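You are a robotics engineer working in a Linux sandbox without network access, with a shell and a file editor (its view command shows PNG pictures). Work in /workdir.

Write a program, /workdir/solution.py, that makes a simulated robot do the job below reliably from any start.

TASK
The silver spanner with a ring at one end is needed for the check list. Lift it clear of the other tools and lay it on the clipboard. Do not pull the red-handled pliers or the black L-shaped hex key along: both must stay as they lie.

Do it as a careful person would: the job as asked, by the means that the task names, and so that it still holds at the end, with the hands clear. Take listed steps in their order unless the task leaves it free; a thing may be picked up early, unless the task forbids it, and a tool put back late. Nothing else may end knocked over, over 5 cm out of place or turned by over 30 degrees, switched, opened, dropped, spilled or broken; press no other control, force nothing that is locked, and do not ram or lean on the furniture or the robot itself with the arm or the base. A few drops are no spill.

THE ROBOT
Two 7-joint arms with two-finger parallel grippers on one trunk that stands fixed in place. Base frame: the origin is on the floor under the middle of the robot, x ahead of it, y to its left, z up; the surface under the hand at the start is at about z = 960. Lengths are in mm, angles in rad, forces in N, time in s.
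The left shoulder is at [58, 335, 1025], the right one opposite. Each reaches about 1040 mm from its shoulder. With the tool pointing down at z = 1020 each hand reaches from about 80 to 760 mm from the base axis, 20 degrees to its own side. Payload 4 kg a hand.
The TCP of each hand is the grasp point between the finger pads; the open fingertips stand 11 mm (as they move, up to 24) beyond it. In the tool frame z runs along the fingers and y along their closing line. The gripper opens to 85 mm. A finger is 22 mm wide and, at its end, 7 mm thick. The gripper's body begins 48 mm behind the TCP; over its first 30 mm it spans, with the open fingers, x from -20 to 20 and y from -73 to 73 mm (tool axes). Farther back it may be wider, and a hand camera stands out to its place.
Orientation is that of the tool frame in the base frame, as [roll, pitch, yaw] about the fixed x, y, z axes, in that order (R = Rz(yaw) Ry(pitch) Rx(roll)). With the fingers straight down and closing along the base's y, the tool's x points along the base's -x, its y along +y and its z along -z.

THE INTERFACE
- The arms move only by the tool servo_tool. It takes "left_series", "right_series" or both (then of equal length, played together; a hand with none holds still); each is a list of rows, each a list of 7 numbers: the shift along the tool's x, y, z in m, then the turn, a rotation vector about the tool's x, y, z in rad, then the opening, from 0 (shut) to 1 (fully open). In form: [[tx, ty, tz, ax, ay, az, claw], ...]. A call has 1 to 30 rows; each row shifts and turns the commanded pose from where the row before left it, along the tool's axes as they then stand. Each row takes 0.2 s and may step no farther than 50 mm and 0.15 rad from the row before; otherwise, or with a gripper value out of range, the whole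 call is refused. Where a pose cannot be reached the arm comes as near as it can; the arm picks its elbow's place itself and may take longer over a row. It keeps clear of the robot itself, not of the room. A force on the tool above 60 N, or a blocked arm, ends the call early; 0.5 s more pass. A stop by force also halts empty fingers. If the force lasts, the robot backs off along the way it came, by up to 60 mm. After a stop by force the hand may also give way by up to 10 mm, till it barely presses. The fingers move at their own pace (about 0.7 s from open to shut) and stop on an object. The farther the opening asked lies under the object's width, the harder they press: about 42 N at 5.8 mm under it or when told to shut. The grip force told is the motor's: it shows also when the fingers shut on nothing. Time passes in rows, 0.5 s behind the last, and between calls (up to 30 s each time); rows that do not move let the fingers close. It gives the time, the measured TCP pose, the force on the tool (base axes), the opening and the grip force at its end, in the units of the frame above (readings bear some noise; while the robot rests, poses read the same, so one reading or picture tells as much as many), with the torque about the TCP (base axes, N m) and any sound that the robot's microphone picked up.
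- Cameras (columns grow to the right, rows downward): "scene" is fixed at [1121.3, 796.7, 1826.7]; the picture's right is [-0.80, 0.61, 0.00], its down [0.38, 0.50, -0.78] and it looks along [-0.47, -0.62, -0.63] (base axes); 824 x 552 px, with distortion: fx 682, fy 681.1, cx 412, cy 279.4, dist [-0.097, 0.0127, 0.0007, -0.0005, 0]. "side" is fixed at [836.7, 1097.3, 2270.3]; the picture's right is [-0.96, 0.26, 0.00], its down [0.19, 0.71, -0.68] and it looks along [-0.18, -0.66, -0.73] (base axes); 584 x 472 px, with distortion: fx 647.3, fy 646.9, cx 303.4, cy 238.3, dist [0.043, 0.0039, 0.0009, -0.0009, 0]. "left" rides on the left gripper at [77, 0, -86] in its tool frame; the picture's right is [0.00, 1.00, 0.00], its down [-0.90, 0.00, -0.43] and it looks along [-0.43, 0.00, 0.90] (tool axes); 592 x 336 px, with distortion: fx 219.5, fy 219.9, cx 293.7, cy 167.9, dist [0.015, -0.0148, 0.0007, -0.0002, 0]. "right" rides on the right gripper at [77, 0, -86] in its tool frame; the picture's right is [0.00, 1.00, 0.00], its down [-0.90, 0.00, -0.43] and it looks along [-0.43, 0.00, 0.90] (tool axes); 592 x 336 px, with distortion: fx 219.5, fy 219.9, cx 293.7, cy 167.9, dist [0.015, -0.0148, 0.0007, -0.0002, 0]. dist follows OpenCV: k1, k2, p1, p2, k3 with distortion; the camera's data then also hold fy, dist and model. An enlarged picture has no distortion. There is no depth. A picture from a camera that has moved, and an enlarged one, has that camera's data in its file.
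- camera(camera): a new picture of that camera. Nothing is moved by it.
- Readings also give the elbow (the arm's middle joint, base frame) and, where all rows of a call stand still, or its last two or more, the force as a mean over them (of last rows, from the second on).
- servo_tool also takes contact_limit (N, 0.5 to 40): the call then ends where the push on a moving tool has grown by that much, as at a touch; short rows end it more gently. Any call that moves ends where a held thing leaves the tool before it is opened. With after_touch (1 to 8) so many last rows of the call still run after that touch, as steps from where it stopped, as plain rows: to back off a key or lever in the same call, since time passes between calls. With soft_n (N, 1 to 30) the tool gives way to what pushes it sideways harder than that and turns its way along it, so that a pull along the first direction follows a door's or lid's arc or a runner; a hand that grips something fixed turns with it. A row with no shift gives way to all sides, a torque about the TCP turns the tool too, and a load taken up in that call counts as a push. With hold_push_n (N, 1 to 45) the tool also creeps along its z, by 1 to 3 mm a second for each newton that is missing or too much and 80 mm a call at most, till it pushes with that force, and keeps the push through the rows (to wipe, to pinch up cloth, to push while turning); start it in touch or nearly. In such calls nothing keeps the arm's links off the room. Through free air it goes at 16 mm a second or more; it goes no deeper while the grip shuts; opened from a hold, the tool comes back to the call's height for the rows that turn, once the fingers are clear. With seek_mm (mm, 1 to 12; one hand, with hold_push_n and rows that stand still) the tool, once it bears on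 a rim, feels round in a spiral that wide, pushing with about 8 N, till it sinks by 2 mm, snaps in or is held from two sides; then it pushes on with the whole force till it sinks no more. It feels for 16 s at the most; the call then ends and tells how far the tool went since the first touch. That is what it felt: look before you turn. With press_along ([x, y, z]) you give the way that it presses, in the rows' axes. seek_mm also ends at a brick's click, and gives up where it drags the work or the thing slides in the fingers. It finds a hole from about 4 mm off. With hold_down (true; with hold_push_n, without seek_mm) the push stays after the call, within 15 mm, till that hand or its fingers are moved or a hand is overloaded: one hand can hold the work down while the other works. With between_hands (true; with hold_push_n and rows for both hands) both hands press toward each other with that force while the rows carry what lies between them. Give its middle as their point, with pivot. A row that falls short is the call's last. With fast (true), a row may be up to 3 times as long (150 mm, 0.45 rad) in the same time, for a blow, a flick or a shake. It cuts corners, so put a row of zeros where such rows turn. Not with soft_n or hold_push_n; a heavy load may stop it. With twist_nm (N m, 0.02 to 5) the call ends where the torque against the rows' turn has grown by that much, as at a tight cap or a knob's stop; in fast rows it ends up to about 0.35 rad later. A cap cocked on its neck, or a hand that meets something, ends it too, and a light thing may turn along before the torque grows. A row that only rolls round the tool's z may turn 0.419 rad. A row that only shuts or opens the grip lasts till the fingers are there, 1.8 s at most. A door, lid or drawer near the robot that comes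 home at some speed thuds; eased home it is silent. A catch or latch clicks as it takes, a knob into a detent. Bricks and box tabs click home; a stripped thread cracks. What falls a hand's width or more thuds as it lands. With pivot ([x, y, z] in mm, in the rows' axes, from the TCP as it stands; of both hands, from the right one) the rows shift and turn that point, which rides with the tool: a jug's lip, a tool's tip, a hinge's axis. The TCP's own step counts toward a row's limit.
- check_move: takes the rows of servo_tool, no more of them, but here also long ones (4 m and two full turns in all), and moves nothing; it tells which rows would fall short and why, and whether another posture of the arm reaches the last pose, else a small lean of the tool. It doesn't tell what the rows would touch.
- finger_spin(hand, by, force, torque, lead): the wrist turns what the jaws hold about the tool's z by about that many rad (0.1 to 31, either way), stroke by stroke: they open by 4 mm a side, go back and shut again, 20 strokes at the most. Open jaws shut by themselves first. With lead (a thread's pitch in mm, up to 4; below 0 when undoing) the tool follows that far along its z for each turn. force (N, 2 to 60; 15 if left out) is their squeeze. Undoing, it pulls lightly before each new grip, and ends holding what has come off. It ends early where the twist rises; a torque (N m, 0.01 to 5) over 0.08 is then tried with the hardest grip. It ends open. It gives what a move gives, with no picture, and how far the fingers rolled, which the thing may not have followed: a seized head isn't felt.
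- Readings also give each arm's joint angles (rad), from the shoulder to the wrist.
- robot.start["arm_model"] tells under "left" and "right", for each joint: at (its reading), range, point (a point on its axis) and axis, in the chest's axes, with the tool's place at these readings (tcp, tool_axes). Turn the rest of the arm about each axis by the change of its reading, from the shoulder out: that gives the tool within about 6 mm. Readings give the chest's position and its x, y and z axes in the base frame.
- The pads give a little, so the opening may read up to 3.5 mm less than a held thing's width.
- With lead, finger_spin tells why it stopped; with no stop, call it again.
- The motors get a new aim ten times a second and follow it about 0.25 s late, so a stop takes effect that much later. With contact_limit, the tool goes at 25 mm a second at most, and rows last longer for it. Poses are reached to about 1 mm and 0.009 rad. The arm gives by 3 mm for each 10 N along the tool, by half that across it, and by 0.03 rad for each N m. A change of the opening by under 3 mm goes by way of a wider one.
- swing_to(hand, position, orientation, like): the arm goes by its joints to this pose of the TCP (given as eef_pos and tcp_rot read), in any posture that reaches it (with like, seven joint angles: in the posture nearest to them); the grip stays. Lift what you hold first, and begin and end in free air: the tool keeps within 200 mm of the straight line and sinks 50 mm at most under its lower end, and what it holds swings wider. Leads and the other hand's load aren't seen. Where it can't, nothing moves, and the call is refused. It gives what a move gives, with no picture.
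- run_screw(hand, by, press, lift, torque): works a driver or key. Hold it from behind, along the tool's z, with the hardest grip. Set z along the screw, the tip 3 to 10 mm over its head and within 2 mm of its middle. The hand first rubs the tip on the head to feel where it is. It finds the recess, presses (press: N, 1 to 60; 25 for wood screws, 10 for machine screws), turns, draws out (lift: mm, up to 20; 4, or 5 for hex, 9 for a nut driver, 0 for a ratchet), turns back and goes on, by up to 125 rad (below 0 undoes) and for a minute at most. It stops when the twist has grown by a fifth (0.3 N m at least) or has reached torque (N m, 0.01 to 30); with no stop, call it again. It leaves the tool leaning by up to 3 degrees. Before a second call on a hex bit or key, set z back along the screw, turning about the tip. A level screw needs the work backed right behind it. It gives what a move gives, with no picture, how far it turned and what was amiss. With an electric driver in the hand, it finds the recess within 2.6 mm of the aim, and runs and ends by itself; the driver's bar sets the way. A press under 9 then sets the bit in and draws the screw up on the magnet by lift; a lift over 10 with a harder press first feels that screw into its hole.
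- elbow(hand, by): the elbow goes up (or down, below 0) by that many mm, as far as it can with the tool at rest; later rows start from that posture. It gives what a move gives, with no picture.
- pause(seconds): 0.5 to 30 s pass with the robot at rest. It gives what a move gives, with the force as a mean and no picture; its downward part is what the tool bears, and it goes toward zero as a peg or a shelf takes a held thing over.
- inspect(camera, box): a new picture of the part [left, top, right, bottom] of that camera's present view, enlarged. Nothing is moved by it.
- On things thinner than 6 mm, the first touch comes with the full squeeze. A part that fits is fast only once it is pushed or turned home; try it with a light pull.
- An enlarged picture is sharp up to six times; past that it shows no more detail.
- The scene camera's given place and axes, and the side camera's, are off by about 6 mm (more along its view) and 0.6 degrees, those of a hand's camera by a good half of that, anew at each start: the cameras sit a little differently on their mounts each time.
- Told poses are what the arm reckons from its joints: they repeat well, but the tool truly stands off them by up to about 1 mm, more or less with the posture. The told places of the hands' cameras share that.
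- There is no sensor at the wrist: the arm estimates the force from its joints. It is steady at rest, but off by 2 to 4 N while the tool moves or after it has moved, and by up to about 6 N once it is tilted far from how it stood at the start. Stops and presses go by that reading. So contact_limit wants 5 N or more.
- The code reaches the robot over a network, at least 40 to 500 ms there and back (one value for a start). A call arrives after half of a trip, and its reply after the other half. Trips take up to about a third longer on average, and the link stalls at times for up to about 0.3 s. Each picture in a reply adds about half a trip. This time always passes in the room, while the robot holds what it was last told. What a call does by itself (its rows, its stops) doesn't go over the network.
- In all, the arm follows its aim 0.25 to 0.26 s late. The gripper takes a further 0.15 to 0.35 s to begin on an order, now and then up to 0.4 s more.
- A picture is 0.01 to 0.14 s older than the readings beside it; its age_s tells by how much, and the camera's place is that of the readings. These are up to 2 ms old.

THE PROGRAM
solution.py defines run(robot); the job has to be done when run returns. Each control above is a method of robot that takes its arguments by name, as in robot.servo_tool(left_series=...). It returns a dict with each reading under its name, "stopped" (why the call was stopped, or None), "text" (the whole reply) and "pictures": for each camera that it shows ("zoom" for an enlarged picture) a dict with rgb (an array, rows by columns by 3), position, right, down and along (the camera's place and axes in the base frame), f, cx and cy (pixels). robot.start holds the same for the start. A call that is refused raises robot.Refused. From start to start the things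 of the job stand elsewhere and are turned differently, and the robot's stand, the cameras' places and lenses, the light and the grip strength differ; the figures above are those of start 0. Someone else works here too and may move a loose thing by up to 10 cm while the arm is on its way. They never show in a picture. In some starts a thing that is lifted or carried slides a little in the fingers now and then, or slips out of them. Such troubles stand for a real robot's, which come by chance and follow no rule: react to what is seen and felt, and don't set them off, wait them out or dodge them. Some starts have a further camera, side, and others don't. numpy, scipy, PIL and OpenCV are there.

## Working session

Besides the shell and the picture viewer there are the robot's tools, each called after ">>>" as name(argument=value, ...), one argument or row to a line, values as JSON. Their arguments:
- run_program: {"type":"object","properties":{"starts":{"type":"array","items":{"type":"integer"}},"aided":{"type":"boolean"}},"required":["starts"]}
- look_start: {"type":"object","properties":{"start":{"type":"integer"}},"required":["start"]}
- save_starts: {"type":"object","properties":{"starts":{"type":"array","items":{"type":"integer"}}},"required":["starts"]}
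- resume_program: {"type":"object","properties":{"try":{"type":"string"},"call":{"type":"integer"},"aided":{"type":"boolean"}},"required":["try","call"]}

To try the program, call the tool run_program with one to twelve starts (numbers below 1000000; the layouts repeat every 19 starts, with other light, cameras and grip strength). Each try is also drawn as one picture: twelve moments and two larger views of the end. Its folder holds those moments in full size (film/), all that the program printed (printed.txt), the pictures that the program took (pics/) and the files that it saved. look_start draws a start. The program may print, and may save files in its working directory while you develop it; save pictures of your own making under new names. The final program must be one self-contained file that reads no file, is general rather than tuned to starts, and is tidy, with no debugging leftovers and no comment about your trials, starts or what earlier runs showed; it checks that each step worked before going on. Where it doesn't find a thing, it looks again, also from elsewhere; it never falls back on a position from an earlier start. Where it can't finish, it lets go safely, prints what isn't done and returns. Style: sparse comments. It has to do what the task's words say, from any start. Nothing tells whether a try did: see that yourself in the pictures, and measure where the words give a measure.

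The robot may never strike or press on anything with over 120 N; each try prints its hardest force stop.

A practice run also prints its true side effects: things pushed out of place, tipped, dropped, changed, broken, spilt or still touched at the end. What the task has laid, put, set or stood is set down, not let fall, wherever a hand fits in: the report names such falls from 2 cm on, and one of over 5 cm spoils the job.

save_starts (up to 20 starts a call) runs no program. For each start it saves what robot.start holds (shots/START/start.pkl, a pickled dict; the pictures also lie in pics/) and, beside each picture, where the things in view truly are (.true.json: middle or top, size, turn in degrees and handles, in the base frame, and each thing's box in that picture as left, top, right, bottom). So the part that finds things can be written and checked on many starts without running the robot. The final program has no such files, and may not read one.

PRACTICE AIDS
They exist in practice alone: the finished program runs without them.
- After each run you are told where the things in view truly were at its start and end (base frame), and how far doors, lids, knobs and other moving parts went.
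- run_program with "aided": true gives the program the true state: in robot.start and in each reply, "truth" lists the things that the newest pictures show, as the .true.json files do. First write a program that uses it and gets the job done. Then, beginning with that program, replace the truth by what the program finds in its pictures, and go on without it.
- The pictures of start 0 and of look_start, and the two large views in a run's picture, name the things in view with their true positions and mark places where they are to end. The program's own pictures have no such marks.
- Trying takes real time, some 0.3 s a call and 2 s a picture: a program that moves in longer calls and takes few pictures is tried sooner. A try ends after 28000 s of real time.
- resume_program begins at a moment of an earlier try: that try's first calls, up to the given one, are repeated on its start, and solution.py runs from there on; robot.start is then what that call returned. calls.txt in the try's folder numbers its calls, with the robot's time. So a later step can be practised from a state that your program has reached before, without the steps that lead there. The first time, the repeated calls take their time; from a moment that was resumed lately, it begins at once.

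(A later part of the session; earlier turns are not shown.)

```bash
cd /workdir/dev && cat mk.sh && wc -l *.py && cat a_head.py b_vision.py
```

```text
cd /workdir/dev; cat a_head.py b_vision.py c_arm.py d_job.py z_log.py > ../solution.py
   79 a_head.py
  272 b_vision.py
  163 c_arm.py
  320 d_job.py
   13 dv.py
   18 fing.py
   32 kin.py
   12 lay.py
   10 mont.py
   36 t10.py
    4 t11.py
   15 t12.py
   19 t13.py
   26 t2.py
    7 t3.py
   11 t4.py
   28 t5.py
   11 t6.py
   15 t7.py
   17 t8.py
   15 t9.py
   26 tp.py
   23 tv.py
   28 util.py
   14 z_log.py
 1214 total
"""Lifts the ring spanner out of the tool tray and lays it on the clipboard."""
from itertools import chain, product

import cv2
import numpy as np
from scipy import fft
from scipy.spatial.transform import Rotation as Rot

UP = np.array([0.0, 0.0, 1.0])

# Furniture and things, in mm. The cabinet's frame has x along its top and y toward its front.
TABLE = 960.0
MAT = np.array([660.0, 440.0])
SHELF_EDGE, SHELF_HEIGHT, WALL = -7.0, 375.0, -250.0
SHEET = np.array([210.0, 297.0])
FLOOR = TABLE + 3.5  # top of the tray's floor, and of the sheet
SPANNER_Z = FLOOR + 5
SPANNER_HALF = 87.0
SHANK = np.array([[-67, 7.5], [-57, 6.2], [-37, 6.0], [3, 6.5], [33, 7.0], [48, 7.4], [60, 9.4]])

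# Hand, in mm. The nearly shut fingers end TIP beyond the TCP.
TIP, HALF_FINGER, FULL_OPEN = 24.0, 11.0, 85.0
FINGER_EDGE = np.array([[-11, 0, -1], [11, 0, -1], [11, 6.6, -1], [11, 6.6, -9.7], [11, 10.8, -9.7],
                        [11, 12.4, -14], [11, 12.4, -24]])
CAMERA = np.array([77.0, 0.0, -86.0 - TIP])
CAMERA_TILT = 0.44
ARM_RADIUS, ARM_MARGIN = 58.0, 13.0
LIFT = 40.0
TOUCH = 6.0  # N


class GiveUp(Exception):
    """The job can't be finished."""


class Retry(Exception):
    """This attempt has failed; a new one may work."""


def unit(v):
    return v / np.linalg.norm(v, axis=-1, keepdims=True)


def turn(axis, angle):
    return Rot.from_rotvec(np.asarray(axis) * angle).as_matrix()


def heading(v):
    return np.arctan2(v[..., 1], v[..., 0])


def wrap(angle):
    return (angle + np.pi) % (2 * np.pi) - np.pi


class Frame:
    """A place and an orientation in the base frame."""

    def __init__(self, p, R=np.eye(3)):
        self.p, self.R = np.array(p, float), R

    def to_base(self, points):
        return self.p + np.asarray(points) @ self.R.T

    def to_local(self, points):
        return (np.asarray(points) - self.p) @ self.R

    def __matmul__(self, other):
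        return Frame(self.to_base(other.p), self.R @ other.R)

    def inverse(self):
        return Frame(-self.p @ self.R, self.R.T)

    def at_height(self, z):
        return Frame([self.p[0], self.p[1], z], self.R)

    def levelled(self):
        return Frame(self.p, turn(UP, heading(self.R[:, 0])))

# ---------------------------------------------------------------- vision

class Outline:
    """Edge points of a flat shape. If signed, every feature is higher left of each stroke."""

    def __init__(self, strokes, step, feature, signed=True):
        points, tangents, weights = [], [], []
        for stroke, weight in strokes:
            stroke = np.asarray(stroke, float)
            for a, b in zip(stroke, stroke[1:]):
                length = np.linalg.norm(b - a)
                n = max(1, round(length / step))
                points += [a + (b - a) * (i + 0.5) / n for i in range(n)]
                tangents += [(b - a) / length] * n
                weights += [weight * length / n] * n
        self.points = np.pad(np.array(points), ((0, 0), (0, 1)))
        self.tangents = np.pad(np.array(tangents), ((0, 0), (0, 1)))
        self.weights = np.array(weights) / np.sum(weights)
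        self.feature, self.spin = feature, 1 if signed else 2


def blueness(rgb):
    return np.clip((rgb[..., 2] - rgb[..., 0]) / (rgb[..., 2] + rgb[..., 0] + 25), 0, 0.4)[..., None] * 2.5


def whiteness(rgb):
    return np.clip((rgb.min(axis=-1, keepdims=True) - 55) / 70, 0, 1)


def brightness(rgb):
    return np.log(rgb.max(axis=-1, keepdims=True) + 20)


def rim(rgb):
    return np.concatenate([blueness(rgb), 2 * np.log(rgb[..., 2:] + 20)], axis=-1)


def colour(rgb):
    return np.log(rgb + 30)


def rectangle(size):
    return np.array([[-1, -1], [1, -1], [1, 1], [-1, 1], [-1, -1]]) * size / 2


def arc(centre, radius, start, end):
    a = np.radians(np.linspace(start, end, 2 + int(abs(end - start) / 20)))
    return np.array(centre) + radius * np.c_[np.cos(a), np.sin(a)]


def spanner_outline():
    ring, head = (-76.6, 0), (73.7, 1.7)
    slot = [(84, 11), (70.5, 7.5), (68, -0.3), (74, -5.3), (87, -1.8)]
    ends = [arc(ring, 10.4, 45, 315), arc(ring, 7.2, 0, 360), arc(head, 14.4, 45, 150), arc(head, 14.4, 225, 340), slot]
    return Outline([(SHANK, 0.6), (SHANK * [1, -1], 0.6)] + [(s, 1) for s in ends], 3, colour, signed=False)


SPANNER_OUTLINE = spanner_outline()
MAT_OUTLINE = Outline([(rectangle(MAT)[::-1], 1)], 12, rim)
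SHEET_OUTLINE = Outline([(rectangle(SHEET), 1)], 6, whiteness)


def project(picture, points):
    """Pixel columns and rows of base-frame points, and whether the picture shows them."""
    d = points - picture["position"]
    depth = d @ picture["along"]
    x, y = (d @ picture[k] / np.maximum(depth, 1) for k in ("right", "down"))
    k1, k2, p1, p2, k3 = picture.get("dist", np.zeros(5))
    r2 = x * x + y * y
    gain = 1 + k1 * r2 + k2 * r2 ** 2 + k3 * r2 ** 3
    col = picture["cx"] + picture["f"] * (x * gain + 2 * p1 * x * y + p2 * (r2 + 2 * x * x))
    row = picture["cy"] + picture.get("fy", picture["f"]) * (y * gain + p1 * (r2 + 2 * y * y) + 2 * p2 * x * y)
    h, w = picture["rgb"].shape[:2]
    return col, row, (depth > 1) & (r2 < 3.2) & (col > 0) & (col < w - 1) & (row > 0) & (row < h - 1)


def behind_gripper(picture, points):
    tool, width = picture["tool"], picture["width"]
    eye = tool.to_local(picture["position"])
    ray = tool.to_local(points) - eye
    scale = (eye[0] - 11) / np.maximum(-ray[..., 0], 1e-6)
    y, z = np.abs(eye[1] + ray[..., 1] * scale), eye[2] + ray[..., 2] * scale
    back = 19 - 13 * (width / FULL_OPEN) ** 3 - z
    fingers = (y > width * (0.48 - np.minimum(back, 30) * 0.0055) - 1) & (y < width / 2 + 14 + np.maximum(back - 22, 0) * 1.6)
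    return (back > 0) & fingers | (z < -44) & (y < 75)


def sample(image, xy):
    xy = xy.astype(np.float32)
    return cv2.remap(image, xy[..., 0], xy[..., 1], cv2.INTER_LINEAR)


class Plan:
    """A picture redrawn on a plane, in which outlines are looked for."""

    def __init__(self, picture, frame, half, res, mask_gripper=True):
        self.frame, self.half, self.res = frame, np.array(half, float), res
        self.eye = frame.to_local(picture["position"])
        x, y = np.meshgrid(*(np.arange(-h, h, res) for h in half))
        self.grid = frame.to_base(np.stack([x, y, 0 * x], axis=-1))
        col, row, seen = project(picture, self.grid)
        if mask_gripper and "tool" in picture:
            seen &= ~behind_gripper(picture, self.grid)
        self.seen = cv2.erode(seen.astype(np.float32), np.ones((5, 5), np.uint8))
        shrink = res * picture["f"] / np.linalg.norm(self.eye)
        rgb = cv2.GaussianBlur(picture["rgb"].astype(np.float32), (0, 0), max(0.4, 0.4 * shrink))
        self.rgb = sample(rgb, np.clip(np.stack([col, row], axis=-1), -9, 9999))

    def edges(self, outline, blur):
        """Edge directions as vectors of length up to 1 (angles doubled if the outline isn't signed)."""
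        feature = outline.feature(self.rgb)
        dy, dx = np.gradient(cv2.GaussianBlur(feature, (0, 0), 0.7).reshape(feature.shape), axis=(0, 1))
        g = (dx + 1j * dy) * self.seen[..., None]
        if outline.spin == 2:
            field, power = (g * g).sum(axis=-1), (np.abs(g) ** 2).sum(axis=-1)
        else:
            rise = (g * np.conj(g[..., :1])).real
            field = g[..., 0] * np.maximum(rise.min(axis=-1), 0) / (rise[..., 0] + 1e-9)
            power = np.abs(field)
        maps = cv2.GaussianBlur(np.dstack([field.real, field.imag, power]).astype(np.float32), (0, 0), blur / self.res)
        if outline.spin == 2:
            return maps[..., :2] / (maps[..., 2:] + 0.003)
        return maps[..., :2] / (maps[..., 2:] + 0.04 * self.res / blur)

    def pixels(self, points):
        """Where the camera's rays through these local points meet the plane."""
        ray = points - self.eye
        return (self.eye[:2] - ray[..., :2] * self.eye[2] / ray[..., 2:] + self.half) / self.res

    def match(self, outline, field, p, R):
        """For each local pose: the share of the outline that lies on edges, and the share in view."""
        points = p[:, None] + outline.points @ R.transpose(0, 2, 1)
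        xy = self.pixels(points)
        t = self.pixels(points + outline.tangents @ R.transpose(0, 2, 1)) - xy
        angle = outline.spin * np.arctan2(t[..., 0], -t[..., 1])
        found = sample(field, xy)
        agreement = found[..., 0] * np.cos(angle) + found[..., 1] * np.sin(angle)
        seen = sample(self.seen, xy)
        return (agreement * seen) @ outline.weights, seen @ outline.weights

    def fit(self, outline, guess, spread, blur):
        """Refines a pose; spread gives its freedom along and about its own axes."""
        field, local = self.edges(outline, blur), self.frame.inverse() @ guess
        spread, noise = np.array(spread, float), np.random.default_rng(0)
        mean, width = np.zeros(6), np.ones(6)
        for _ in range(9):
            tried = np.vstack([mean, mean + width * noise.standard_normal((249, 6))]) * (spread > 0)
            p = local.to_base(tried[:, :3] * spread[:3])
            R = local.R @ Rot.from_rotvec(tried[:, 3:] * spread[3:]).as_matrix()
            on_edge, seen = self.match(outline, field, p, R)
            order = np.argsort(0.002 * (tried ** 2).sum(axis=1) - on_edge + 0.2 * seen)
            mean, width = tried[order[:8]].mean(axis=0), 0.3 * width + 0.8 * tried[order[:20]].std(axis=0)
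        k = order[0]
        found = self.frame @ Frame(p[k], R[k])
        found.evidence, found.seen = on_edge[k] - 0.2 * seen[k], seen[k]
        found.quality = on_edge[k] / max(seen[k], 0.15)
        return found


def search(plans, outline, step, span, blur, count):
    """The likeliest level poses of an outline in plans of one plane, best first."""
    plan = plans[0]
    field = sum(p.edges(outline, blur) * p.seen[..., None] for p in plans) @ np.array([1, 1j], np.complex64)
    h, w = field.shape
    margin = int(np.abs(outline.points).max() / plan.res)
    shape = (fft.next_fast_len(h + margin), fft.next_fast_len(w + margin))
    spectrum = fft.fft2(field, shape)
    normals = np.arctan2(outline.tangents[:, 0], -outline.tangents[:, 1])
    peaks = []
    for angle in np.radians(np.arange(0, span, step)):
        xy = np.round(outline.points @ turn(UP, angle).T / plan.res).astype(int)
        kernel = np.zeros(shape, np.complex64)
        np.add.at(kernel, (xy[:, 1] % shape[0], xy[:, 0] % shape[1]),
                  outline.weights * np.exp(1j * outline.spin * (normals + angle)))
        score = fft.ifft2(spectrum * np.conj(fft.fft2(kernel))).real[:h, :w]
        for _ in range(2):
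            row, col = np.unravel_index(score.argmax(), score.shape)
            peaks.append((score[row, col], angle, np.array([col, row]) * plan.res - plan.half))
            score[max(row - 8, 0):row + 9, max(col - 8, 0):col + 9] = -1
    poses = []
    for _, angle, xy in sorted(peaks, key=lambda peak: -peak[0]):
        pose = plan.frame @ Frame([*xy, 0], turn(UP, angle))
        if all(np.linalg.norm(pose.p - q.p) > 6 * blur or pose.R[:, 0] @ q.R[:, 0] < 0.97 for q in poses):
            poses.append(pose)
        if len(poses) == count:
            break
    return poses


def best(poses):
    return max(poses, key=lambda pose: pose.evidence)


def find_cabinet(pictures):
    area = Frame([500, 0, TABLE + 5])
    plans = [Plan(p, area, (850, 1000), 5) for p in pictures]
    # The tray's edges look like the cabinet's rim, so having the tray inside counts too.
    blue = np.max([(plan.rgb[..., 2] - plan.rgb[..., 0] > 45) * plan.seen
                   for plan, p in zip(plans, pictures) if "tool" in p], axis=0)
    fits = []
    for guess in search(plans, MAT_OUTLINE, 2, 180, 12, 6):
        views = [plan.fit(MAT_OUTLINE, guess, (15, 15, 0, 0, 0, 0.02), 5) for plan in plans]
        inside = (np.abs(guess.to_local(plans[0].grid)[..., :2]) < MAT / 2).all(axis=-1)
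        fits.append((sum(v.evidence for v in views) + 4 * blue[inside].mean(), views))
    views = max(fits, key=lambda fit: fit[0])[1]
    if best(views).evidence < 0.06:
        return None
    weights = np.array([max(v.evidence, 0) * (3 if "tool" in p else 1) for v, p in zip(views, pictures)])
    along = unit(weights @ np.array([v.R[:, 0] for v in views]))
    centre = weights @ np.array([v.p for v in views]) / weights.sum()
    if np.cross(UP, along) @ centre > 0:
        along = -along
    return Frame(centre, np.column_stack([along, np.cross(UP, along), UP])).at_height(TABLE)


def find_sheet(pictures, cabinet):
    plans = [Plan(p, cabinet.at_height(FLOOR), MAT / 2 + 30, 3) for p in pictures]
    fits = [[plan.fit(SHEET_OUTLINE, guess, (8, 8, 0, 0, 0, 0.04), 3) for plan in plans]
            for guess in search(plans, SHEET_OUTLINE, 4, 180, 7, 5)]
    found = best(max(fits, key=lambda views: sum(v.evidence for v in views)))
    return found if found.evidence > 0.2 and found.quality > 0.5 else None


def fit_spanner(picture, guess, spread, blur=0.8):
    level = guess.levelled()
    plan = Plan(picture, level, (130, 50), 0.7)
    found = plan.fit(SPANNER_OUTLINE, guess, spread, blur)
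    shank = plan.pixels(level.to_local(found.to_base(np.outer(np.arange(-64, 65, 2), [1, 0, 0]))))[None]
    rgb, seen = sample(plan.rgb, shank)[0], sample(plan.seen, shank)[0]
    coloured = np.ptp(rgb, axis=1) > 0.2 * (rgb.max(axis=1) + rgb.min(axis=1) + 25)
    share = (coloured @ seen) / max(seen.sum(), 1)
    found.quality -= 0.6 * share
    found.evidence -= 0.6 * share * found.seen
    return found


def find_spanner(picture, area, half):
    plan = Plan(picture, area.at_height(SPANNER_Z), half, 1.4)
    flat = best([fit_spanner(picture, guess @ Frame([0, 0, 0], side), (3, 1.5, 5, 0, 0.03, 0.02))
                 for guess in search([plan], SPANNER_OUTLINE, 3, 360, 1.4, 6)
                 for side in (np.eye(3), np.diag([1.0, -1, -1]))])
    propped = fit_spanner(picture, flat, (5, 2, 10, 0, 0.1, 0.02))
    return propped if propped.evidence > flat.evidence + 0.03 else flat


def grip_places(picture, spanner):
    """Places along the shank, those with the fewest edges beside them first."""
    plan = Plan(picture, spanner.levelled(), (80, 32), 1)
    dy, dx = np.gradient(cv2.GaussianBlur(colour(plan.rgb), (0, 0), 0.8), axis=(0, 1))
    clutter = np.clip(np.hypot(dx, dy).max(axis=-1) / 0.08 - 0.4, 0, 1)
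    x, y = np.arange(-80, 80), np.abs(np.arange(-32, 32))[:, None]
    beside = (y > np.interp(x, *SHANK.T) + 4) * np.clip((29 - y) / 11, 0, 1)
    finger = np.clip((16 - np.abs(np.arange(-16, 17))) / 8, 0, 1)
    cost = np.convolve((clutter * beside).sum(axis=0), finger / finger.sum(), "same") + (x / 45) ** 2
    return [float(x[i]) for i in np.argsort(cost) if -45 <= x[i] <= 38]


def camera_error(picture):
    """How far the hand camera sits beside its line of sight to the fingertips; None if they don't stand out."""
    sight = np.array([HALF_FINGER, 0, 0]) - CAMERA
    distance, across = np.linalg.norm(sight), np.array([0.0, 1, 0])
    axes = np.column_stack([across, np.cross(-unit(sight), across), -unit(sight)])
    rays = (FINGER_EDGE + across * picture["width"] / 2 - CAMERA) @ axes
    stroke = -distance * rays[:, :2] / rays[:, 2:]
    outline = Outline([(stroke, 1), (stroke[::-1] * [-1, 1], 1)], 0.7, brightness)
    face = picture["tool"] @ Frame([HALF_FINGER, 0, TIP], axes)
    plan = Plan(picture, face, (38, 28), 0.25, mask_gripper=False)
    found = best([plan.fit(outline, guess, (1, 1, 0, 0, 0, 0), 0.6) for guess in search([plan], outline, 1, 1, 0.8, 2)])
    error = -axes @ face.to_local(found.p)
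    log("fingers", np.round(error, 1), round(found.quality, 2))
    return error if found.quality > 0.5 and np.linalg.norm(error) < 12 else None
```

```bash
cd /workdir/dev && cat c_arm.py && cat z_log.py
```

```text
# ---------------------------------------------------------------- motion
# A pose is [x, y, z, yaw, roll, lean] of the middle of the fingertips. The camera stands out
# toward yaw; the hand rolls about that level line and leans away from the camera.

DOWN = np.diag([1.0, -1, -1])
EASINGS = np.radians(sorted(([0, 0, 0, 0, roll, lean] for roll in range(-30, 31) for lean in range(-30, 31, 2)),
                            key=lambda e: e[4] ** 2 + 6 * e[5] ** 2))


def axes(poses):
    return Rot.from_euler("ZXY", poses[..., 3:] * [1, 1, -1]).as_matrix() @ DOWN


def frame_of(pose):
    return Frame(pose[:3], axes(pose))


def raised(pose, by):
    return pose + [0, 0, by, 0, 0, 0]


def view_of(point, yaw, height):
    """The pose from which the hand camera looks straight down on a point of the cabinet's top."""
    pose = np.array([point[0], point[1], TABLE + height, yaw, 0, CAMERA_TILT])
    pose[:3] -= axes(pose) @ CAMERA
    return pose


def spaced(start, end, step, turn_step):
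    count = max(np.linalg.norm(end[:3] - start[:3]) / step, np.abs(end[3:] - start[3:]).sum() / turn_step, 1)
    return list(np.linspace(start, end, int(np.ceil(count)) + 1)[1:])


class Arm:
    def __init__(self, robot, side):
        self.robot, self.side, self.reply = robot, side, robot.start
        model = robot.start["arm_model"][side]
        chest = Frame(robot.start["chest position"], np.array(robot.start["chest axes"]).T)
        joints = chest.to_base([model["point"][1], model["point"][3], model["point"][5], model["tcp"]])
        self.shoulder = joints[0]
        self.upper_arm, self.forearm, self.hand = np.linalg.norm(np.diff(joints, axis=0), axis=1) + [0, 0, TIP]
        self.claw = min(self.width / FULL_OPEN, 1.0)
        self.camera_error, self.calibrated = np.zeros(3), False
        self.cabinet = None

    @property
    def width(self):
        return self.reply[f"{self.side}_width"]

    @property
    def tool(self):
        return Frame(self.reply[f"{self.side}_eef_pos"],
                     Rot.from_euler("xyz", self.reply[f"{self.side}_tcp_rot"]).as_matrix())

    @property
    def pose(self):
        tool = self.tool
        angles = Rot.from_matrix(tool.R @ DOWN).as_euler("ZXY") * [1, 1, -1]
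        return self.unwound(np.r_[tool.to_base([0, 0, TIP]), angles])

    def twist(self, poses):
        """The wrist's turn from its middle, where the camera points away from the shoulder."""
        return wrap(poses[..., 3] - heading(poses[..., :3] - self.shoulder))

    def unwound(self, pose):
        return np.r_[pose[:3], heading(pose[:3] - self.shoulder) + self.twist(pose), pose[4:]]

    def skeleton(self, poses):
        """Points along the forearm and hand with the elbow up, and whether each pose is within reach."""
        R = axes(poses)
        wrist = poses[:, :3] - self.hand * R[..., 2]
        span = np.linalg.norm(wrist - self.shoulder, axis=1, keepdims=True)
        out = (wrist - self.shoulder) / span
        along = np.minimum((self.upper_arm ** 2 - self.forearm ** 2 + span ** 2) / (2 * span), self.upper_arm)
        elbow = self.shoulder + along * out + np.sqrt(self.upper_arm ** 2 - along ** 2) * unit(UP - out * out[:, 2:])
        bend = np.arccos(np.clip((unit(wrist - elbow) * R[..., 2]).sum(axis=1), -1, 1))
        within = (span[:, 0] < self.upper_arm + self.forearm - 12) & (bend < 1.93) & (np.abs(self.twist(poses)) < 2.6)
        camera = poses[:, :3] + R @ (CAMERA * [0.6, 0, 1])
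        palm = poses[:, :3] - 100 * R[..., 2]
        points = np.concatenate([np.linspace(elbow, wrist, 12), np.linspace(wrist, palm, 10), camera[None]])
        return points, within

    def feasible(self, poses, margin=ARM_MARGIN):
        points, within = self.skeleton(poses)
        _, y, z = np.moveaxis(self.cabinet.to_local(points), -1, 0)
        from_shelf = np.hypot(np.maximum(y - SHELF_EDGE, 0), np.maximum(SHELF_HEIGHT - z, 0))
        return within & (np.minimum(from_shelf, y - WALL).min(axis=0) > ARM_RADIUS + margin)

    def eased(self, pose):
        """The nearest tilt of this pose that is within reach and clear of the shelf, or None."""
        if self.feasible(pose[None])[0]:
            return pose
        good = self.feasible(pose + EASINGS)
        return pose + EASINGS[good.argmax()] if good.any() else None

    def play(self, poses, **options):
        frames = [frame_of(pose) @ Frame([0, 0, -TIP]) for pose in poses]
        steps = [a.inverse() @ b for a, b in zip(frames, frames[1:])]
        rows = [[*(s.p / 1000).tolist(), *Rot.from_matrix(s.R).as_rotvec().tolist(), self.claw] for s in steps]
        for first in range(0, len(rows), 30):
            self.reply = self.robot.servo_tool(**{f"{self.side}_series": rows[first:first + 30]}, **options)
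            reached = np.linalg.norm(self.tool.p - frames[min(first + 30, len(rows))].p) < 8
            if self.reply["stopped"] or not reached:
                return False
        return True

    def route(self, goals, step):
        """Straight lines through the goals, with the hand tilted wherever the shelf requires it."""
        path = [self.pose]
        for goal in goals:
            for pose in spaced(path[-1], self.unwound(goal), 25, 0.2):
                pose = self.eased(pose)
                if pose is None:
                    raise Retry("a place is out of the arm's reach")
                path += spaced(path[-1], pose, step, np.clip(step / 200, 0.02, 0.12))
        return path

    def move(self, *goals, step=25):
        if not self.play(self.route(goals, step)):
            raise Retry(self.reply["stopped"] or "the arm fell short")

    def lower(self, pose, depth):
        """Feels its way to the pose and on down by depth. Tells whether it touched something."""
        path = self.route([pose], 2)
        path += spaced(path[-1], raised(path[-1], -depth), 1, 0.02)
        if self.play(path, contact_limit=TOUCH):
            return False
        if not self.reply["stopped"]:
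            raise Retry("the arm fell short")
        return True

    def rise(self, by):
        self.play([self.pose, raised(self.pose, by)])

    def grip(self, width):
        self.claw = width / FULL_OPEN
        self.play([self.pose, self.pose])

    def swing(self, pose):
        """Goes to the pose by the joints, which leaves the elbow up and the wrist unwound."""
        tool = frame_of(pose) @ Frame([0, 0, -TIP])
        like = [-heading(pose[:3] - self.shoulder), 0.1, 0, 1.4, 0, 1.5, -self.twist(pose)]
        try:
            self.reply = self.robot.swing_to(hand=self.side, position=tool.p.tolist(), like=[float(q) for q in like],
                                             orientation=Rot.from_matrix(tool.R).as_euler("xyz").tolist())
        except self.robot.Refused:
            self.play([self.pose] + spaced(self.pose, self.unwound(pose), 25, 0.1))

    def placed(self, picture):
        """A picture of the hand camera, with the camera's place taken from the fingers' own."""
        position = self.tool.to_base(CAMERA + [0, 0, TIP] + self.camera_error)
        return dict(picture, position=position, tool=self.tool, width=self.width)

    def look(self):
        self.reply = self.robot.pause(seconds=0.5)
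        return self.placed(self.robot.camera(camera=self.side)["pictures"][self.side])

    def calibrate(self):
        error = camera_error(self.look())
        if error is not None:
            self.camera_error, self.calibrated = self.camera_error + error, True



def log(*a):
    def f(x):
        if isinstance(x, Frame):
            s = "(%.1f %.1f %.1f y%.1f p%.2f" % (*x.p, np.degrees(heading(x.R[:, 0])), x.R[2, 0])
            if hasattr(x, "evidence"):
                s += " e%.2f q%.2f s%.2f" % (x.evidence, x.quality, x.seen)
            return s + ")"
        if isinstance(x, np.ndarray):
            return " ".join("%g" % v for v in x)
        return x
    with open("log.txt", "a") as out:
        print(*map(f, a), file=out)
```

```bash
cd /workdir/dev && cat d_job.py
```

```text
# ---------------------------------------------------------------- the job

def lies_on(spanner, sheet, margin):
    ends = sheet.to_local(spanner.to_base([[SPANNER_HALF, 0, 0], [-SPANNER_HALF, 0, 0]]))
    return bool((np.abs(ends[:, :2]) < SHEET / 2 - margin).all())


def aside(yaw):
    """The level direction toward which a hand at this yaw tips when it rolls."""
    return np.array([np.sin(yaw), -np.cos(yaw), 0])


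def grip_pose(spanner, place, side, roll, lean):
    """The pose in which the fingers straddle the shank, their lower corners just below it."""
    yaw = heading(side * spanner.R[:, 0])
    point = spanner.to_base([place + side * HALF_FINGER * np.sin(lean), 0, 0])
    above_shank = HALF_FINGER * np.sin(lean) - (SPANNER_Z - FLOOR)
    return np.r_[point + above_shank * UP + (above_shank + 1) * np.tan(roll) * aside(yaw), yaw, roll, lean]


class Job:
    def __init__(self, robot):
        self.robot = robot
        self.arms = [Arm(robot, side) for side in ("left", "right")]
        self.fixed_cameras = [name for name in robot.start["pictures"] if name not in ("left", "right")]
        self.arm = self.idle = self.home = None
        self.cabinet = self.sheet = self.spanner = None
        self.held = None  # the spanner's frame, seen from the fingertips
        self.source = None  # the pose at which it was gripped
        self.failed_places = []

    def fixed_pictures(self):
        return [self.robot.camera(camera=name)["pictures"][name] for name in self.fixed_cameras]

    def locate_cabinet(self):
        """Finds the cabinet, and confirms it with a look from where the nearer hand stands."""
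        first = self.robot.start["pictures"]
        pictures = [first[name] for name in self.fixed_cameras] + [arm.placed(first[arm.side]) for arm in self.arms]
        for _ in range(4):
            cabinet = find_cabinet(pictures)
            log("cabinet", cabinet)
            if cabinet is None:
                for arm in self.arms:
                    twisted = arm.pose - [0, 0, 0, np.copysign(0.6, arm.twist(arm.pose)), 0, 0]
                    arm.play([arm.pose] + spaced(arm.pose, twisted, 25, 0.1))
                    pictures.append(arm.look())
                continue
            arm, self.idle = sorted(self.arms, key=lambda arm: np.linalg.norm(arm.shoulder - cabinet.p))
            if arm is self.arm:
                self.cabinet = arm.cabinet = cabinet
                return
            out = (arm.pose[:3] - arm.shoulder) * [1, 1, 0]
            x, y, _ = arm.shoulder + out * min(1, 380 / np.linalg.norm(out))
            self.arm, self.home = arm, np.array([x, y, TABLE + 190, heading(cabinet.p - [x, y, 0]), 0, 0.6])
            arm.swing(self.home)
            pictures.append(arm.look())
        raise GiveUp("the tool cabinet wasn't found")

    def park_idle_arm(self):
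        start, front = self.idle.pose, np.r_[self.cabinet.R[:, 1], 0, 0, 0]
        if (np.abs(self.cabinet.to_local(start[:3])[:2]) < MAT / 2 + 110).all():
            inward = (self.idle.shoulder - start[:3]) * [1, 1, 0]
            inward *= np.clip(1 - 240 / np.linalg.norm(inward), 0, 0.45)
            off_shelf, parked = start + 20 * front, start + 40 * front + np.r_[inward, 0, 0, 0]
            self.idle.play([start] + spaced(start, off_shelf, 10, 0.1) + spaced(off_shelf, parked, 25, 0.1))

    def survey(self):
        """Hand-camera pictures from one place over the cabinet after another."""
        for x, y, height in ((0, 90, 300), (-170, 110, 260), (170, 110, 260), (170, -20, 240), (-170, -20, 240)):
            view = view_of(self.cabinet.to_base([x, y, 0]), heading(-self.cabinet.R[:, 1]), height)
            if self.arm.eased(view) is not None:
                self.arm.move(view)
                yield self.arm.look()

    def locate_sheet(self):
        for picture in self.survey():
            sheet = find_sheet([picture], self.cabinet) or find_sheet([picture] + self.fixed_pictures(), self.cabinet)
            log("sheet", sheet)
            if sheet:
                return sheet
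        raise GiveUp("the clipboard wasn't found")

    def spanner_guesses(self):
        if self.spanner:
            yield self.spanner
        for picture in chain(self.survey(), self.fixed_pictures()):
            guess = find_spanner(picture, self.cabinet, MAT / 2)
            log("guess", guess)
            if guess.quality > 0.4:
                yield guess

    def locate_spanner(self):
        """Looks straight down on each likely place till the spanner is plainly seen. Returns that picture."""
        arm = self.arm
        for guess in self.spanner_guesses():
            for _ in range(3):
                views = [view_of(guess.p, heading(side * guess.R[:, 0]), 215) for side in (1, -1)]
                views = [arm.unwound(view) for view in views if arm.eased(view) is not None]
                if not views:
                    break
                near = [view for view in views if abs(view[3] - arm.pose[3]) < 2]
                arm.move((near or views)[0])
                picture, aim = arm.look(), guess
                guess = find_spanner(picture, guess.levelled(), (200, 160))
                log("look", guess)
                if guess.quality > 0.5 and guess.seen > 0.8 and np.linalg.norm(guess.p - aim.p) < 40:
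                    self.spanner = guess
                    return picture
                if guess.quality < 0.4:
                    break
        raise GiveUp("the spanner wasn't found")

    def cheapest_feasible(self, poses, cost):
        """The cheapest of these poses that the arm can come down to and rise from, and its cost."""
        arm, idle = self.arm, self.idle.skeleton(self.idle.pose[None])[0][:, 0]
        good = np.flatnonzero(arm.feasible(raised(poses, 8)))
        for i in good[np.argsort(cost[good])][:300]:
            above = arm.eased(raised(poses[i], LIFT))
            if above is not None and abs(above[5] - poses[i, 5]) < 0.06:
                points = arm.skeleton(np.array([poses[i], above]))[0].reshape(-1, 1, 3)
                if np.linalg.norm(points - idle, axis=-1).min() > 2.6 * ARM_RADIUS:
                    return poses[i], cost[i]
        return None, np.inf

    def plan_laying(self, held, yaw):
        """The best pose for laying the spanner level near the middle of the sheet, and its cost."""
        along = DOWN @ held.R[:, 0] * np.sign(held.R[0, 0])
        lean = np.clip(-np.arctan2(along[2], along[0]), -0.25, 1.0)
        shifts, turns, rolls = np.arange(-45, 46, 15), np.arange(-180, 180, 15), np.arange(-16, 17, 2)
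        x, y, spin, roll = np.array(list(product(shifts, shifts, turns, rolls))).T
        cost = (x ** 2 + y ** 2) / 30 ** 2 + (spin / 70) ** 2 + (roll / 8) ** 2
        poses = np.column_stack([self.sheet.at_height(SPANNER_Z).to_base(np.c_[x, y, 0 * x]),
                                 yaw + np.radians(spin), np.radians(roll), lean + 0 * x])
        R = axes(poses)
        poses[:, :3] -= R @ held.p
        poses[:, 2] = np.maximum(poses[:, 2], FLOOR + HALF_FINGER * abs(np.sin(lean)))
        ends = np.abs(np.c_[x, y]) + SPANNER_HALF * np.abs(R @ held.R[:, 0] @ self.sheet.R)[:, :2]
        inside = (ends < SHEET / 2 - [14, 40]).all(axis=1) & (cost < 9)
        return self.cheapest_feasible(poses[inside], cost[inside])

    def plan_grip(self, place):
        """The camera's side, roll and lean that serve best for both the grip and the laying."""
        plan, least = None, np.inf
        rolls = np.radians(np.arange(-5, 6))
        for lean, side in product(np.radians(np.arange(0, 56, 5)), (1, -1)):
            poses = np.array([grip_pose(self.spanner, place, side, roll, lean) for roll in rolls])
            cost = (rolls / 0.06) ** 2 + (lean / 0.4) ** 2 + 0.2 * abs(wrap(poses[0, 3] - self.arm.pose[3]))
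            pose, cost = self.cheapest_feasible(poses, cost)
            if cost < least:
                cost += self.plan_laying(frame_of(pose).inverse() @ self.spanner, pose[3])[1]
            if cost < least:
                plan, least = (side, pose[4], lean), cost
        if plan is None:
            raise GiveUp("the arm can't reach both the spanner and the clipboard")
        log("plan", np.round(plan, 2), "place", place)
        return plan

    def hover(self, pose, height):
        """Goes above a grip pose, keeping the shank in line between the fingers."""
        roll = self.arm.route([raised(pose, height)], 25)[-1][4]
        self.arm.move(np.r_[pose[:3] + height * (UP + np.tan(roll) * aside(pose[3])), pose[3], roll, pose[5]],
                      step=height / 3)

    def aim(self, place, plan):
        """Fits the spanner in a new picture and returns the pose for gripping it."""
        picture = self.arm.look()
        seen = fit_spanner(picture, self.spanner, (4, 3, 4, 0, 0.02, 0.02))
        log("refit", seen)
        if seen.quality < 0.5:
            raise Retry("the spanner isn't where it was")
        self.spanner = seen
        if seen.p[2] < SPANNER_Z + 7 and abs(seen.R[2, 0]) < 0.07:
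            seen = Frame(seen.p + picture["along"] * (SPANNER_Z - seen.p[2]) / picture["along"][2], seen.R).levelled()
        self.resting = seen
        return grip_pose(seen, place, *plan)

    def pick_up(self, picture):
        arm = self.arm
        place = min(grip_places(picture, self.spanner), key=lambda x: sum(
            np.linalg.norm(self.spanner.to_base([x, 0, 0]) - failed) < 8 for failed in self.failed_places))
        plan = self.plan_grip(place)
        shank = 2 * np.interp(place, *SHANK.T)
        arm.grip(shank + 8)
        self.hover(grip_pose(self.spanner, place, *plan), 70)
        if not arm.calibrated:
            before = arm.camera_error
            arm.calibrate()
            self.spanner.p += arm.tool.R @ (arm.camera_error - before)
        if not arm.calibrated:
            arm.grip(shank + 14)
        self.hover(self.aim(place, plan), 30)
        pose = self.aim(place, plan)
        arm.move(raised(pose, 24), step=4)
        for _ in range(2):
            touched = arm.lower(raised(pose, 8), 15)
            log("touch", touched, np.round(arm.pose - pose, 2))
            straddles = arm.pose[2] < pose[2] + 3.2 + 12 * abs(arm.pose[4])
            if straddles:
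                arm.rise(0.8 if touched else 0)
                arm.grip(0)
                break
        log("width", arm.width)
        if not (straddles and abs(arm.width - shank) < 4):
            self.failed_places.append(self.spanner.to_base([place, 0, 0]))
            raise Retry("the fingers didn't get round the spanner alone")
        self.source = arm.pose
        self.held = frame_of(arm.pose).inverse() @ self.resting
        self.held.p[1] = 0
        self.carry(raised(arm.pose, LIFT), step=8)

    def carry(self, *goals, step=15):
        """Moves the spanner, then looks how it lies in the fingers."""
        arm = self.arm
        arm.move(*goals, step=step)
        picture, tips = arm.look(), frame_of(arm.pose)
        if arm.width < 8:
            raise Retry("the spanner slipped out of the fingers")
        self.spanner = tips @ self.held
        same = fit_spanner(picture, self.spanner, (3, 1, 2, 0, 0.015, 0.01))
        slid = fit_spanner(picture, self.spanner, (12, 1, 4, 0, 0.15, 0.01))
        log("held", arm.width, self.spanner, same, slid)
        if slid.quality > 0.45 and slid.evidence > same.evidence + 0.04:
            self.held, self.spanner = tips.inverse() @ slid, slid
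        return picture

    def take_to_sheet(self):
        """Carries the spanner till it hangs level over the sheet as last seen. Returns the pose for laying it."""
        arm = self.arm
        for leg in range(5):
            pose, _ = self.plan_laying(self.held, arm.pose[3])
            if pose is None:
                raise Retry("the clipboard is out of reach with this grip")
            log("lay", np.round(pose, 2))
            above, lane = raised(pose, LIFT), []
            if leg == 0:
                along = self.spanner.levelled().R[:, 0]
                lane = [np.r_[arm.pose[:3] + along * np.clip((above[:3] - arm.pose[:3]) @ along, -140, 140),
                              arm.pose[3:5], above[5]]]
            picture = self.carry(*lane, above)
            sheet = find_sheet([picture] + self.fixed_pictures(), self.cabinet)
            log("sheet", sheet)
            if sheet is None:
                self.sheet = self.locate_sheet()
                continue
            self.sheet = sheet
            planned = frame_of(pose) @ self.held
            if lies_on(planned, sheet, 6) and np.linalg.norm((planned.p - sheet.p)[:2]) < 60 and abs(planned.R[2, 0]) < 0.06:
                return pose
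        raise Retry("the spanner couldn't be brought over the clipboard")

    def set_down(self, pose):
        arm = self.arm
        for _ in range(3):
            touched = arm.lower(raised(pose, 8), 22)
            log("down", touched, np.round(arm.pose - pose, 2), arm.width)
            if arm.pose[2] < pose[2] + 8:
                break
        self.spanner = frame_of(arm.pose) @ self.held
        slipped = arm.width < 8
        arm.rise(1 + 4 * abs(np.sin(pose[4])))
        self.let_go()
        if slipped:
            raise Retry("the spanner slipped out of the fingers")

    def let_go(self):
        arm = self.arm
        if arm.claw == 0 and arm.width > 3:
            arm.grip(arm.width + 7)
        self.held = None
        if arm.pose[2] < FLOOR + 60:
            arm.move(raised(arm.pose, FLOOR + 60 - arm.pose[2]), step=10)
        if arm.claw < 1:
            arm.grip(FULL_OPEN)

    def empty_hand(self):
        """Puts a spanner that is still held back where it was, and opens the hand above the things."""
        if self.held is not None and self.arm.width > 8:
            self.arm.move(raised(self.source, LIFT), step=15)
            self.set_down(self.source)
        else:
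            self.let_go()

    def work(self):
        self.locate_cabinet()
        self.park_idle_arm()
        self.sheet = self.locate_sheet()
        laid = False
        for _ in range(8):
            try:
                picture = self.locate_spanner()
                if laid:
                    self.sheet = find_sheet([picture], self.cabinet) or self.locate_sheet()
                    log("check", self.sheet)
                    if lies_on(self.spanner, self.sheet, 0):
                        return
                    laid = False
                else:
                    self.pick_up(picture)
                    self.set_down(self.take_to_sheet())
                    laid = True
            except Retry as trouble:
                print(f"Trying again: {trouble}.")
                self.empty_hand()
        raise GiveUp("too many attempts failed")


def run(robot):
    job = Job(robot)
    try:
        job.work()
        print("The spanner lies on the clipboard.")
    except (GiveUp, Retry, robot.Refused) as trouble:
        print(f"Not done, the spanner isn't known to lie on the clipboard: {trouble}.")
    if job.cabinet:
        try:
            job.empty_hand()
            job.arm.move(job.home)
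        except (Retry, robot.Refused) as trouble:
            print(f"The hand couldn't be taken clear: {trouble}.")
```

```bash
cd /workdir && ls; ls runs | tail -30; ls runs/011_* | head -40; cat dev/t13.py dev/t2.py dev/util.py dev/mont.py
```

```text
dev
pics
runs
shots
solution.py
start0
002_start0
003_start3
004_start3
005_start3
007_start10
007_start3
008_start10
008_start3
010_start10
010_start17
010_start4
011_start0
011_start1
011_start2
011_start5
011_start6
011_start7
011_start8
011_start9
runs/011_start0:
calls.txt
film
film.png
log.txt
pics
printed.txt
solution.py

runs/011_start1:
calls.txt
film
film.png
log.txt
pics
printed.txt
solution.py

runs/011_start2:
calls.txt
film
film.png
log.txt
pics
printed.txt
solution.py

runs/011_start5:
calls.txt
film
film.png
log.txt
pics
printed.txt
solution.py

runs/011_start6:
calls.txt
film
film.png
from t2 import hp
import glob,re,sys
from util import load
exec(open('../solution.py').read())
Q=[]
log=lambda *a:Q.append(a[-1])
for run in sys.argv[1:]:
    i=int(run.split('start')[1]); s,T=load(i%19); side='right' if i%19==4 else 'left'
    L=sorted(glob.glob(f'{run}/pics/*_{side}.png'))[1:]
    fing=hp(L[4],21.7); e=camera_error(fing)
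    if e is None: print(i,None,Q[-1]); continue
    true=Frame([*T['spanner']['centre'][:2],SPANNER_Z],turn(UP,np.radians(T['spanner']['yaw'])))
    out=[]
    for n in (4,6):
        p=hp(L[n],21.7); p['position']=p['position']+p['tool'].R@e
        sp=find_spanner(p,true,(110,60)); sp=fit_spanner(p,sp,(2,1,4,0,0.02,0.01))
        ray=unit(p['tool'].to_base([11,0,24])-p['position'])
        out+=[np.round(true.to_local(sp.p+ray*(SPANNER_Z-sp.p[2])/ray[2])[:2],1),round(sp.p[2]-SPANNER_Z,1)]
    print(i,np.round(e,1),Q[-1],*out)
import sys,time
from util import loadpic
import json
exec(open('a_head.py').read()+open('b_vision.py').read())
def hp(path,width):
    p=loadpic(path)
    M=np.column_stack([p['right'],p['down'],p['along']])
    a=np.arctan2(0.43,0.9)
    C=np.array([[0,1,0],[-np.cos(a),0,-np.sin(a)],[-np.sin(a),0,np.cos(a)]]).T
    R=Rot.from_matrix(M@C.T).as_matrix()
    p['tool']=Frame(p['position']-R@[77,0,-86],R); p['width']=width
    return p
def finger_offset(picture):
    face=picture['tool']@Frame([11,0,0],np.array([[0,0,1.],[1,0,0],[0,1,0]]))
    plan=Plan(picture,face,(36,28),0.25,mask_gripper=False)
    f=plan.fit(finger_outline(picture['width']),face,(3,3,0,0,0,0),0.7)
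    return face.to_local(f.p),f.quality,plan,f
if __name__=='__main__':
  ims=[]
  for n,w in (('013',20.3),('033',17.7),('036',17.7),('040',21.7),('043',14.8),('050',14.8),('057',22.4)):
    p=hp(f'../runs/005_start3/pics/{n}_left.png',w)
    o,q,plan,f=finger_offset(p); print(n,np.round(o,2),round(q,2))
    im=cv2.resize(np.clip(plan.rgb*1.5,0,255).astype(np.uint8),None,fx=2,fy=2)
    for xy in plan.pixels(plan.frame.to_local(f.to_base(finger_outline(w).points))): cv2.circle(im,(int(xy[0]*2),int(xy[1]*2)),1,(255,255,0),-1)
    ims.append(im)
  cv2.imwrite('/tmp/m.png',np.vstack([np.hstack(ims[:3]),np.hstack(ims[3:6])])[...,::-1])
import pickle,json,glob,numpy as np,cv2
from PIL import Image
def load(i):
    s=pickle.load(open(f'/workdir/shots/{i}/start.pkl','rb'))
    T={}
    for f in glob.glob(f'/workdir/shots/{i}/pics/*.true.json'):
        for t in json.load(open(f))['things']: T[t['name']]=t
    return s,T
def loadpic(path):
    p=json.load(open(path[:-4]+'.json'))
    for k in ('position','right','down','along','dist'):
        if k in p: p[k]=np.array(p[k],float)
    p['rgb']=np.array(Image.open(path).convert('RGB'))
    return p
def project(p,P):
    d=np.asarray(P,float)-p['position']
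    z=d@p['along']; x=d@p['right']/z; y=d@p['down']/z
    k=p.get('dist'); 
    if k is not None:
        r2=x*x+y*y; g=1+k[0]*r2+k[1]*r2*r2+k[4]*r2**3
        x,y=x*g+2*k[2]*x*y+k[3]*(r2+2*x*x), y*g+k[2]*(r2+2*y*y)+2*k[3]*x*y
    return np.stack([p['f']*x+p['cx'],p.get('fy',p['f'])*y+p['cy']],-1)
def ortho(p,c,ang,size,z,res=1.0):
    u=np.array([np.cos(ang),np.sin(ang),0]); v=np.array([np.sin(ang),-np.cos(ang),0])
    a=(np.arange(int(size[0]/res))*res-size[0]/2); b=(np.arange(int(size[1]/res))*res-size[1]/2)
    P=np.array([c[0],c[1],z])+a[None,:,None]*u+b[:,None,None]*v
    q=project(p,P).astype(np.float32)
    return cv2.remap(p['rgb'],q[...,0],q[...,1],cv2.INTER_CUBIC)
import sys
from PIL import Image, ImageDraw
out,nc,sc=sys.argv[1],int(sys.argv[2]),float(sys.argv[3]); fs=sys.argv[4:]
ims=[Image.open(f).convert('RGB') for f in fs]
w=int(max(i.width for i in ims)*sc); h=int(max(i.height for i in ims)*sc)
M=Image.new('RGB',(w*nc,h*((len(ims)+nc-1)//nc)))
for k,(f,i) in enumerate(zip(fs,ims)):
    i=i.resize((int(i.width*sc),int(i.height*sc)),Image.LANCZOS); ImageDraw.Draw(i).text((3,3),'/'.join(f.split('/')[-3::2]),fill=(255,255,0))
    M.paste(i,((k%nc)*w,(k//nc)*h))
M.save(out)
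```

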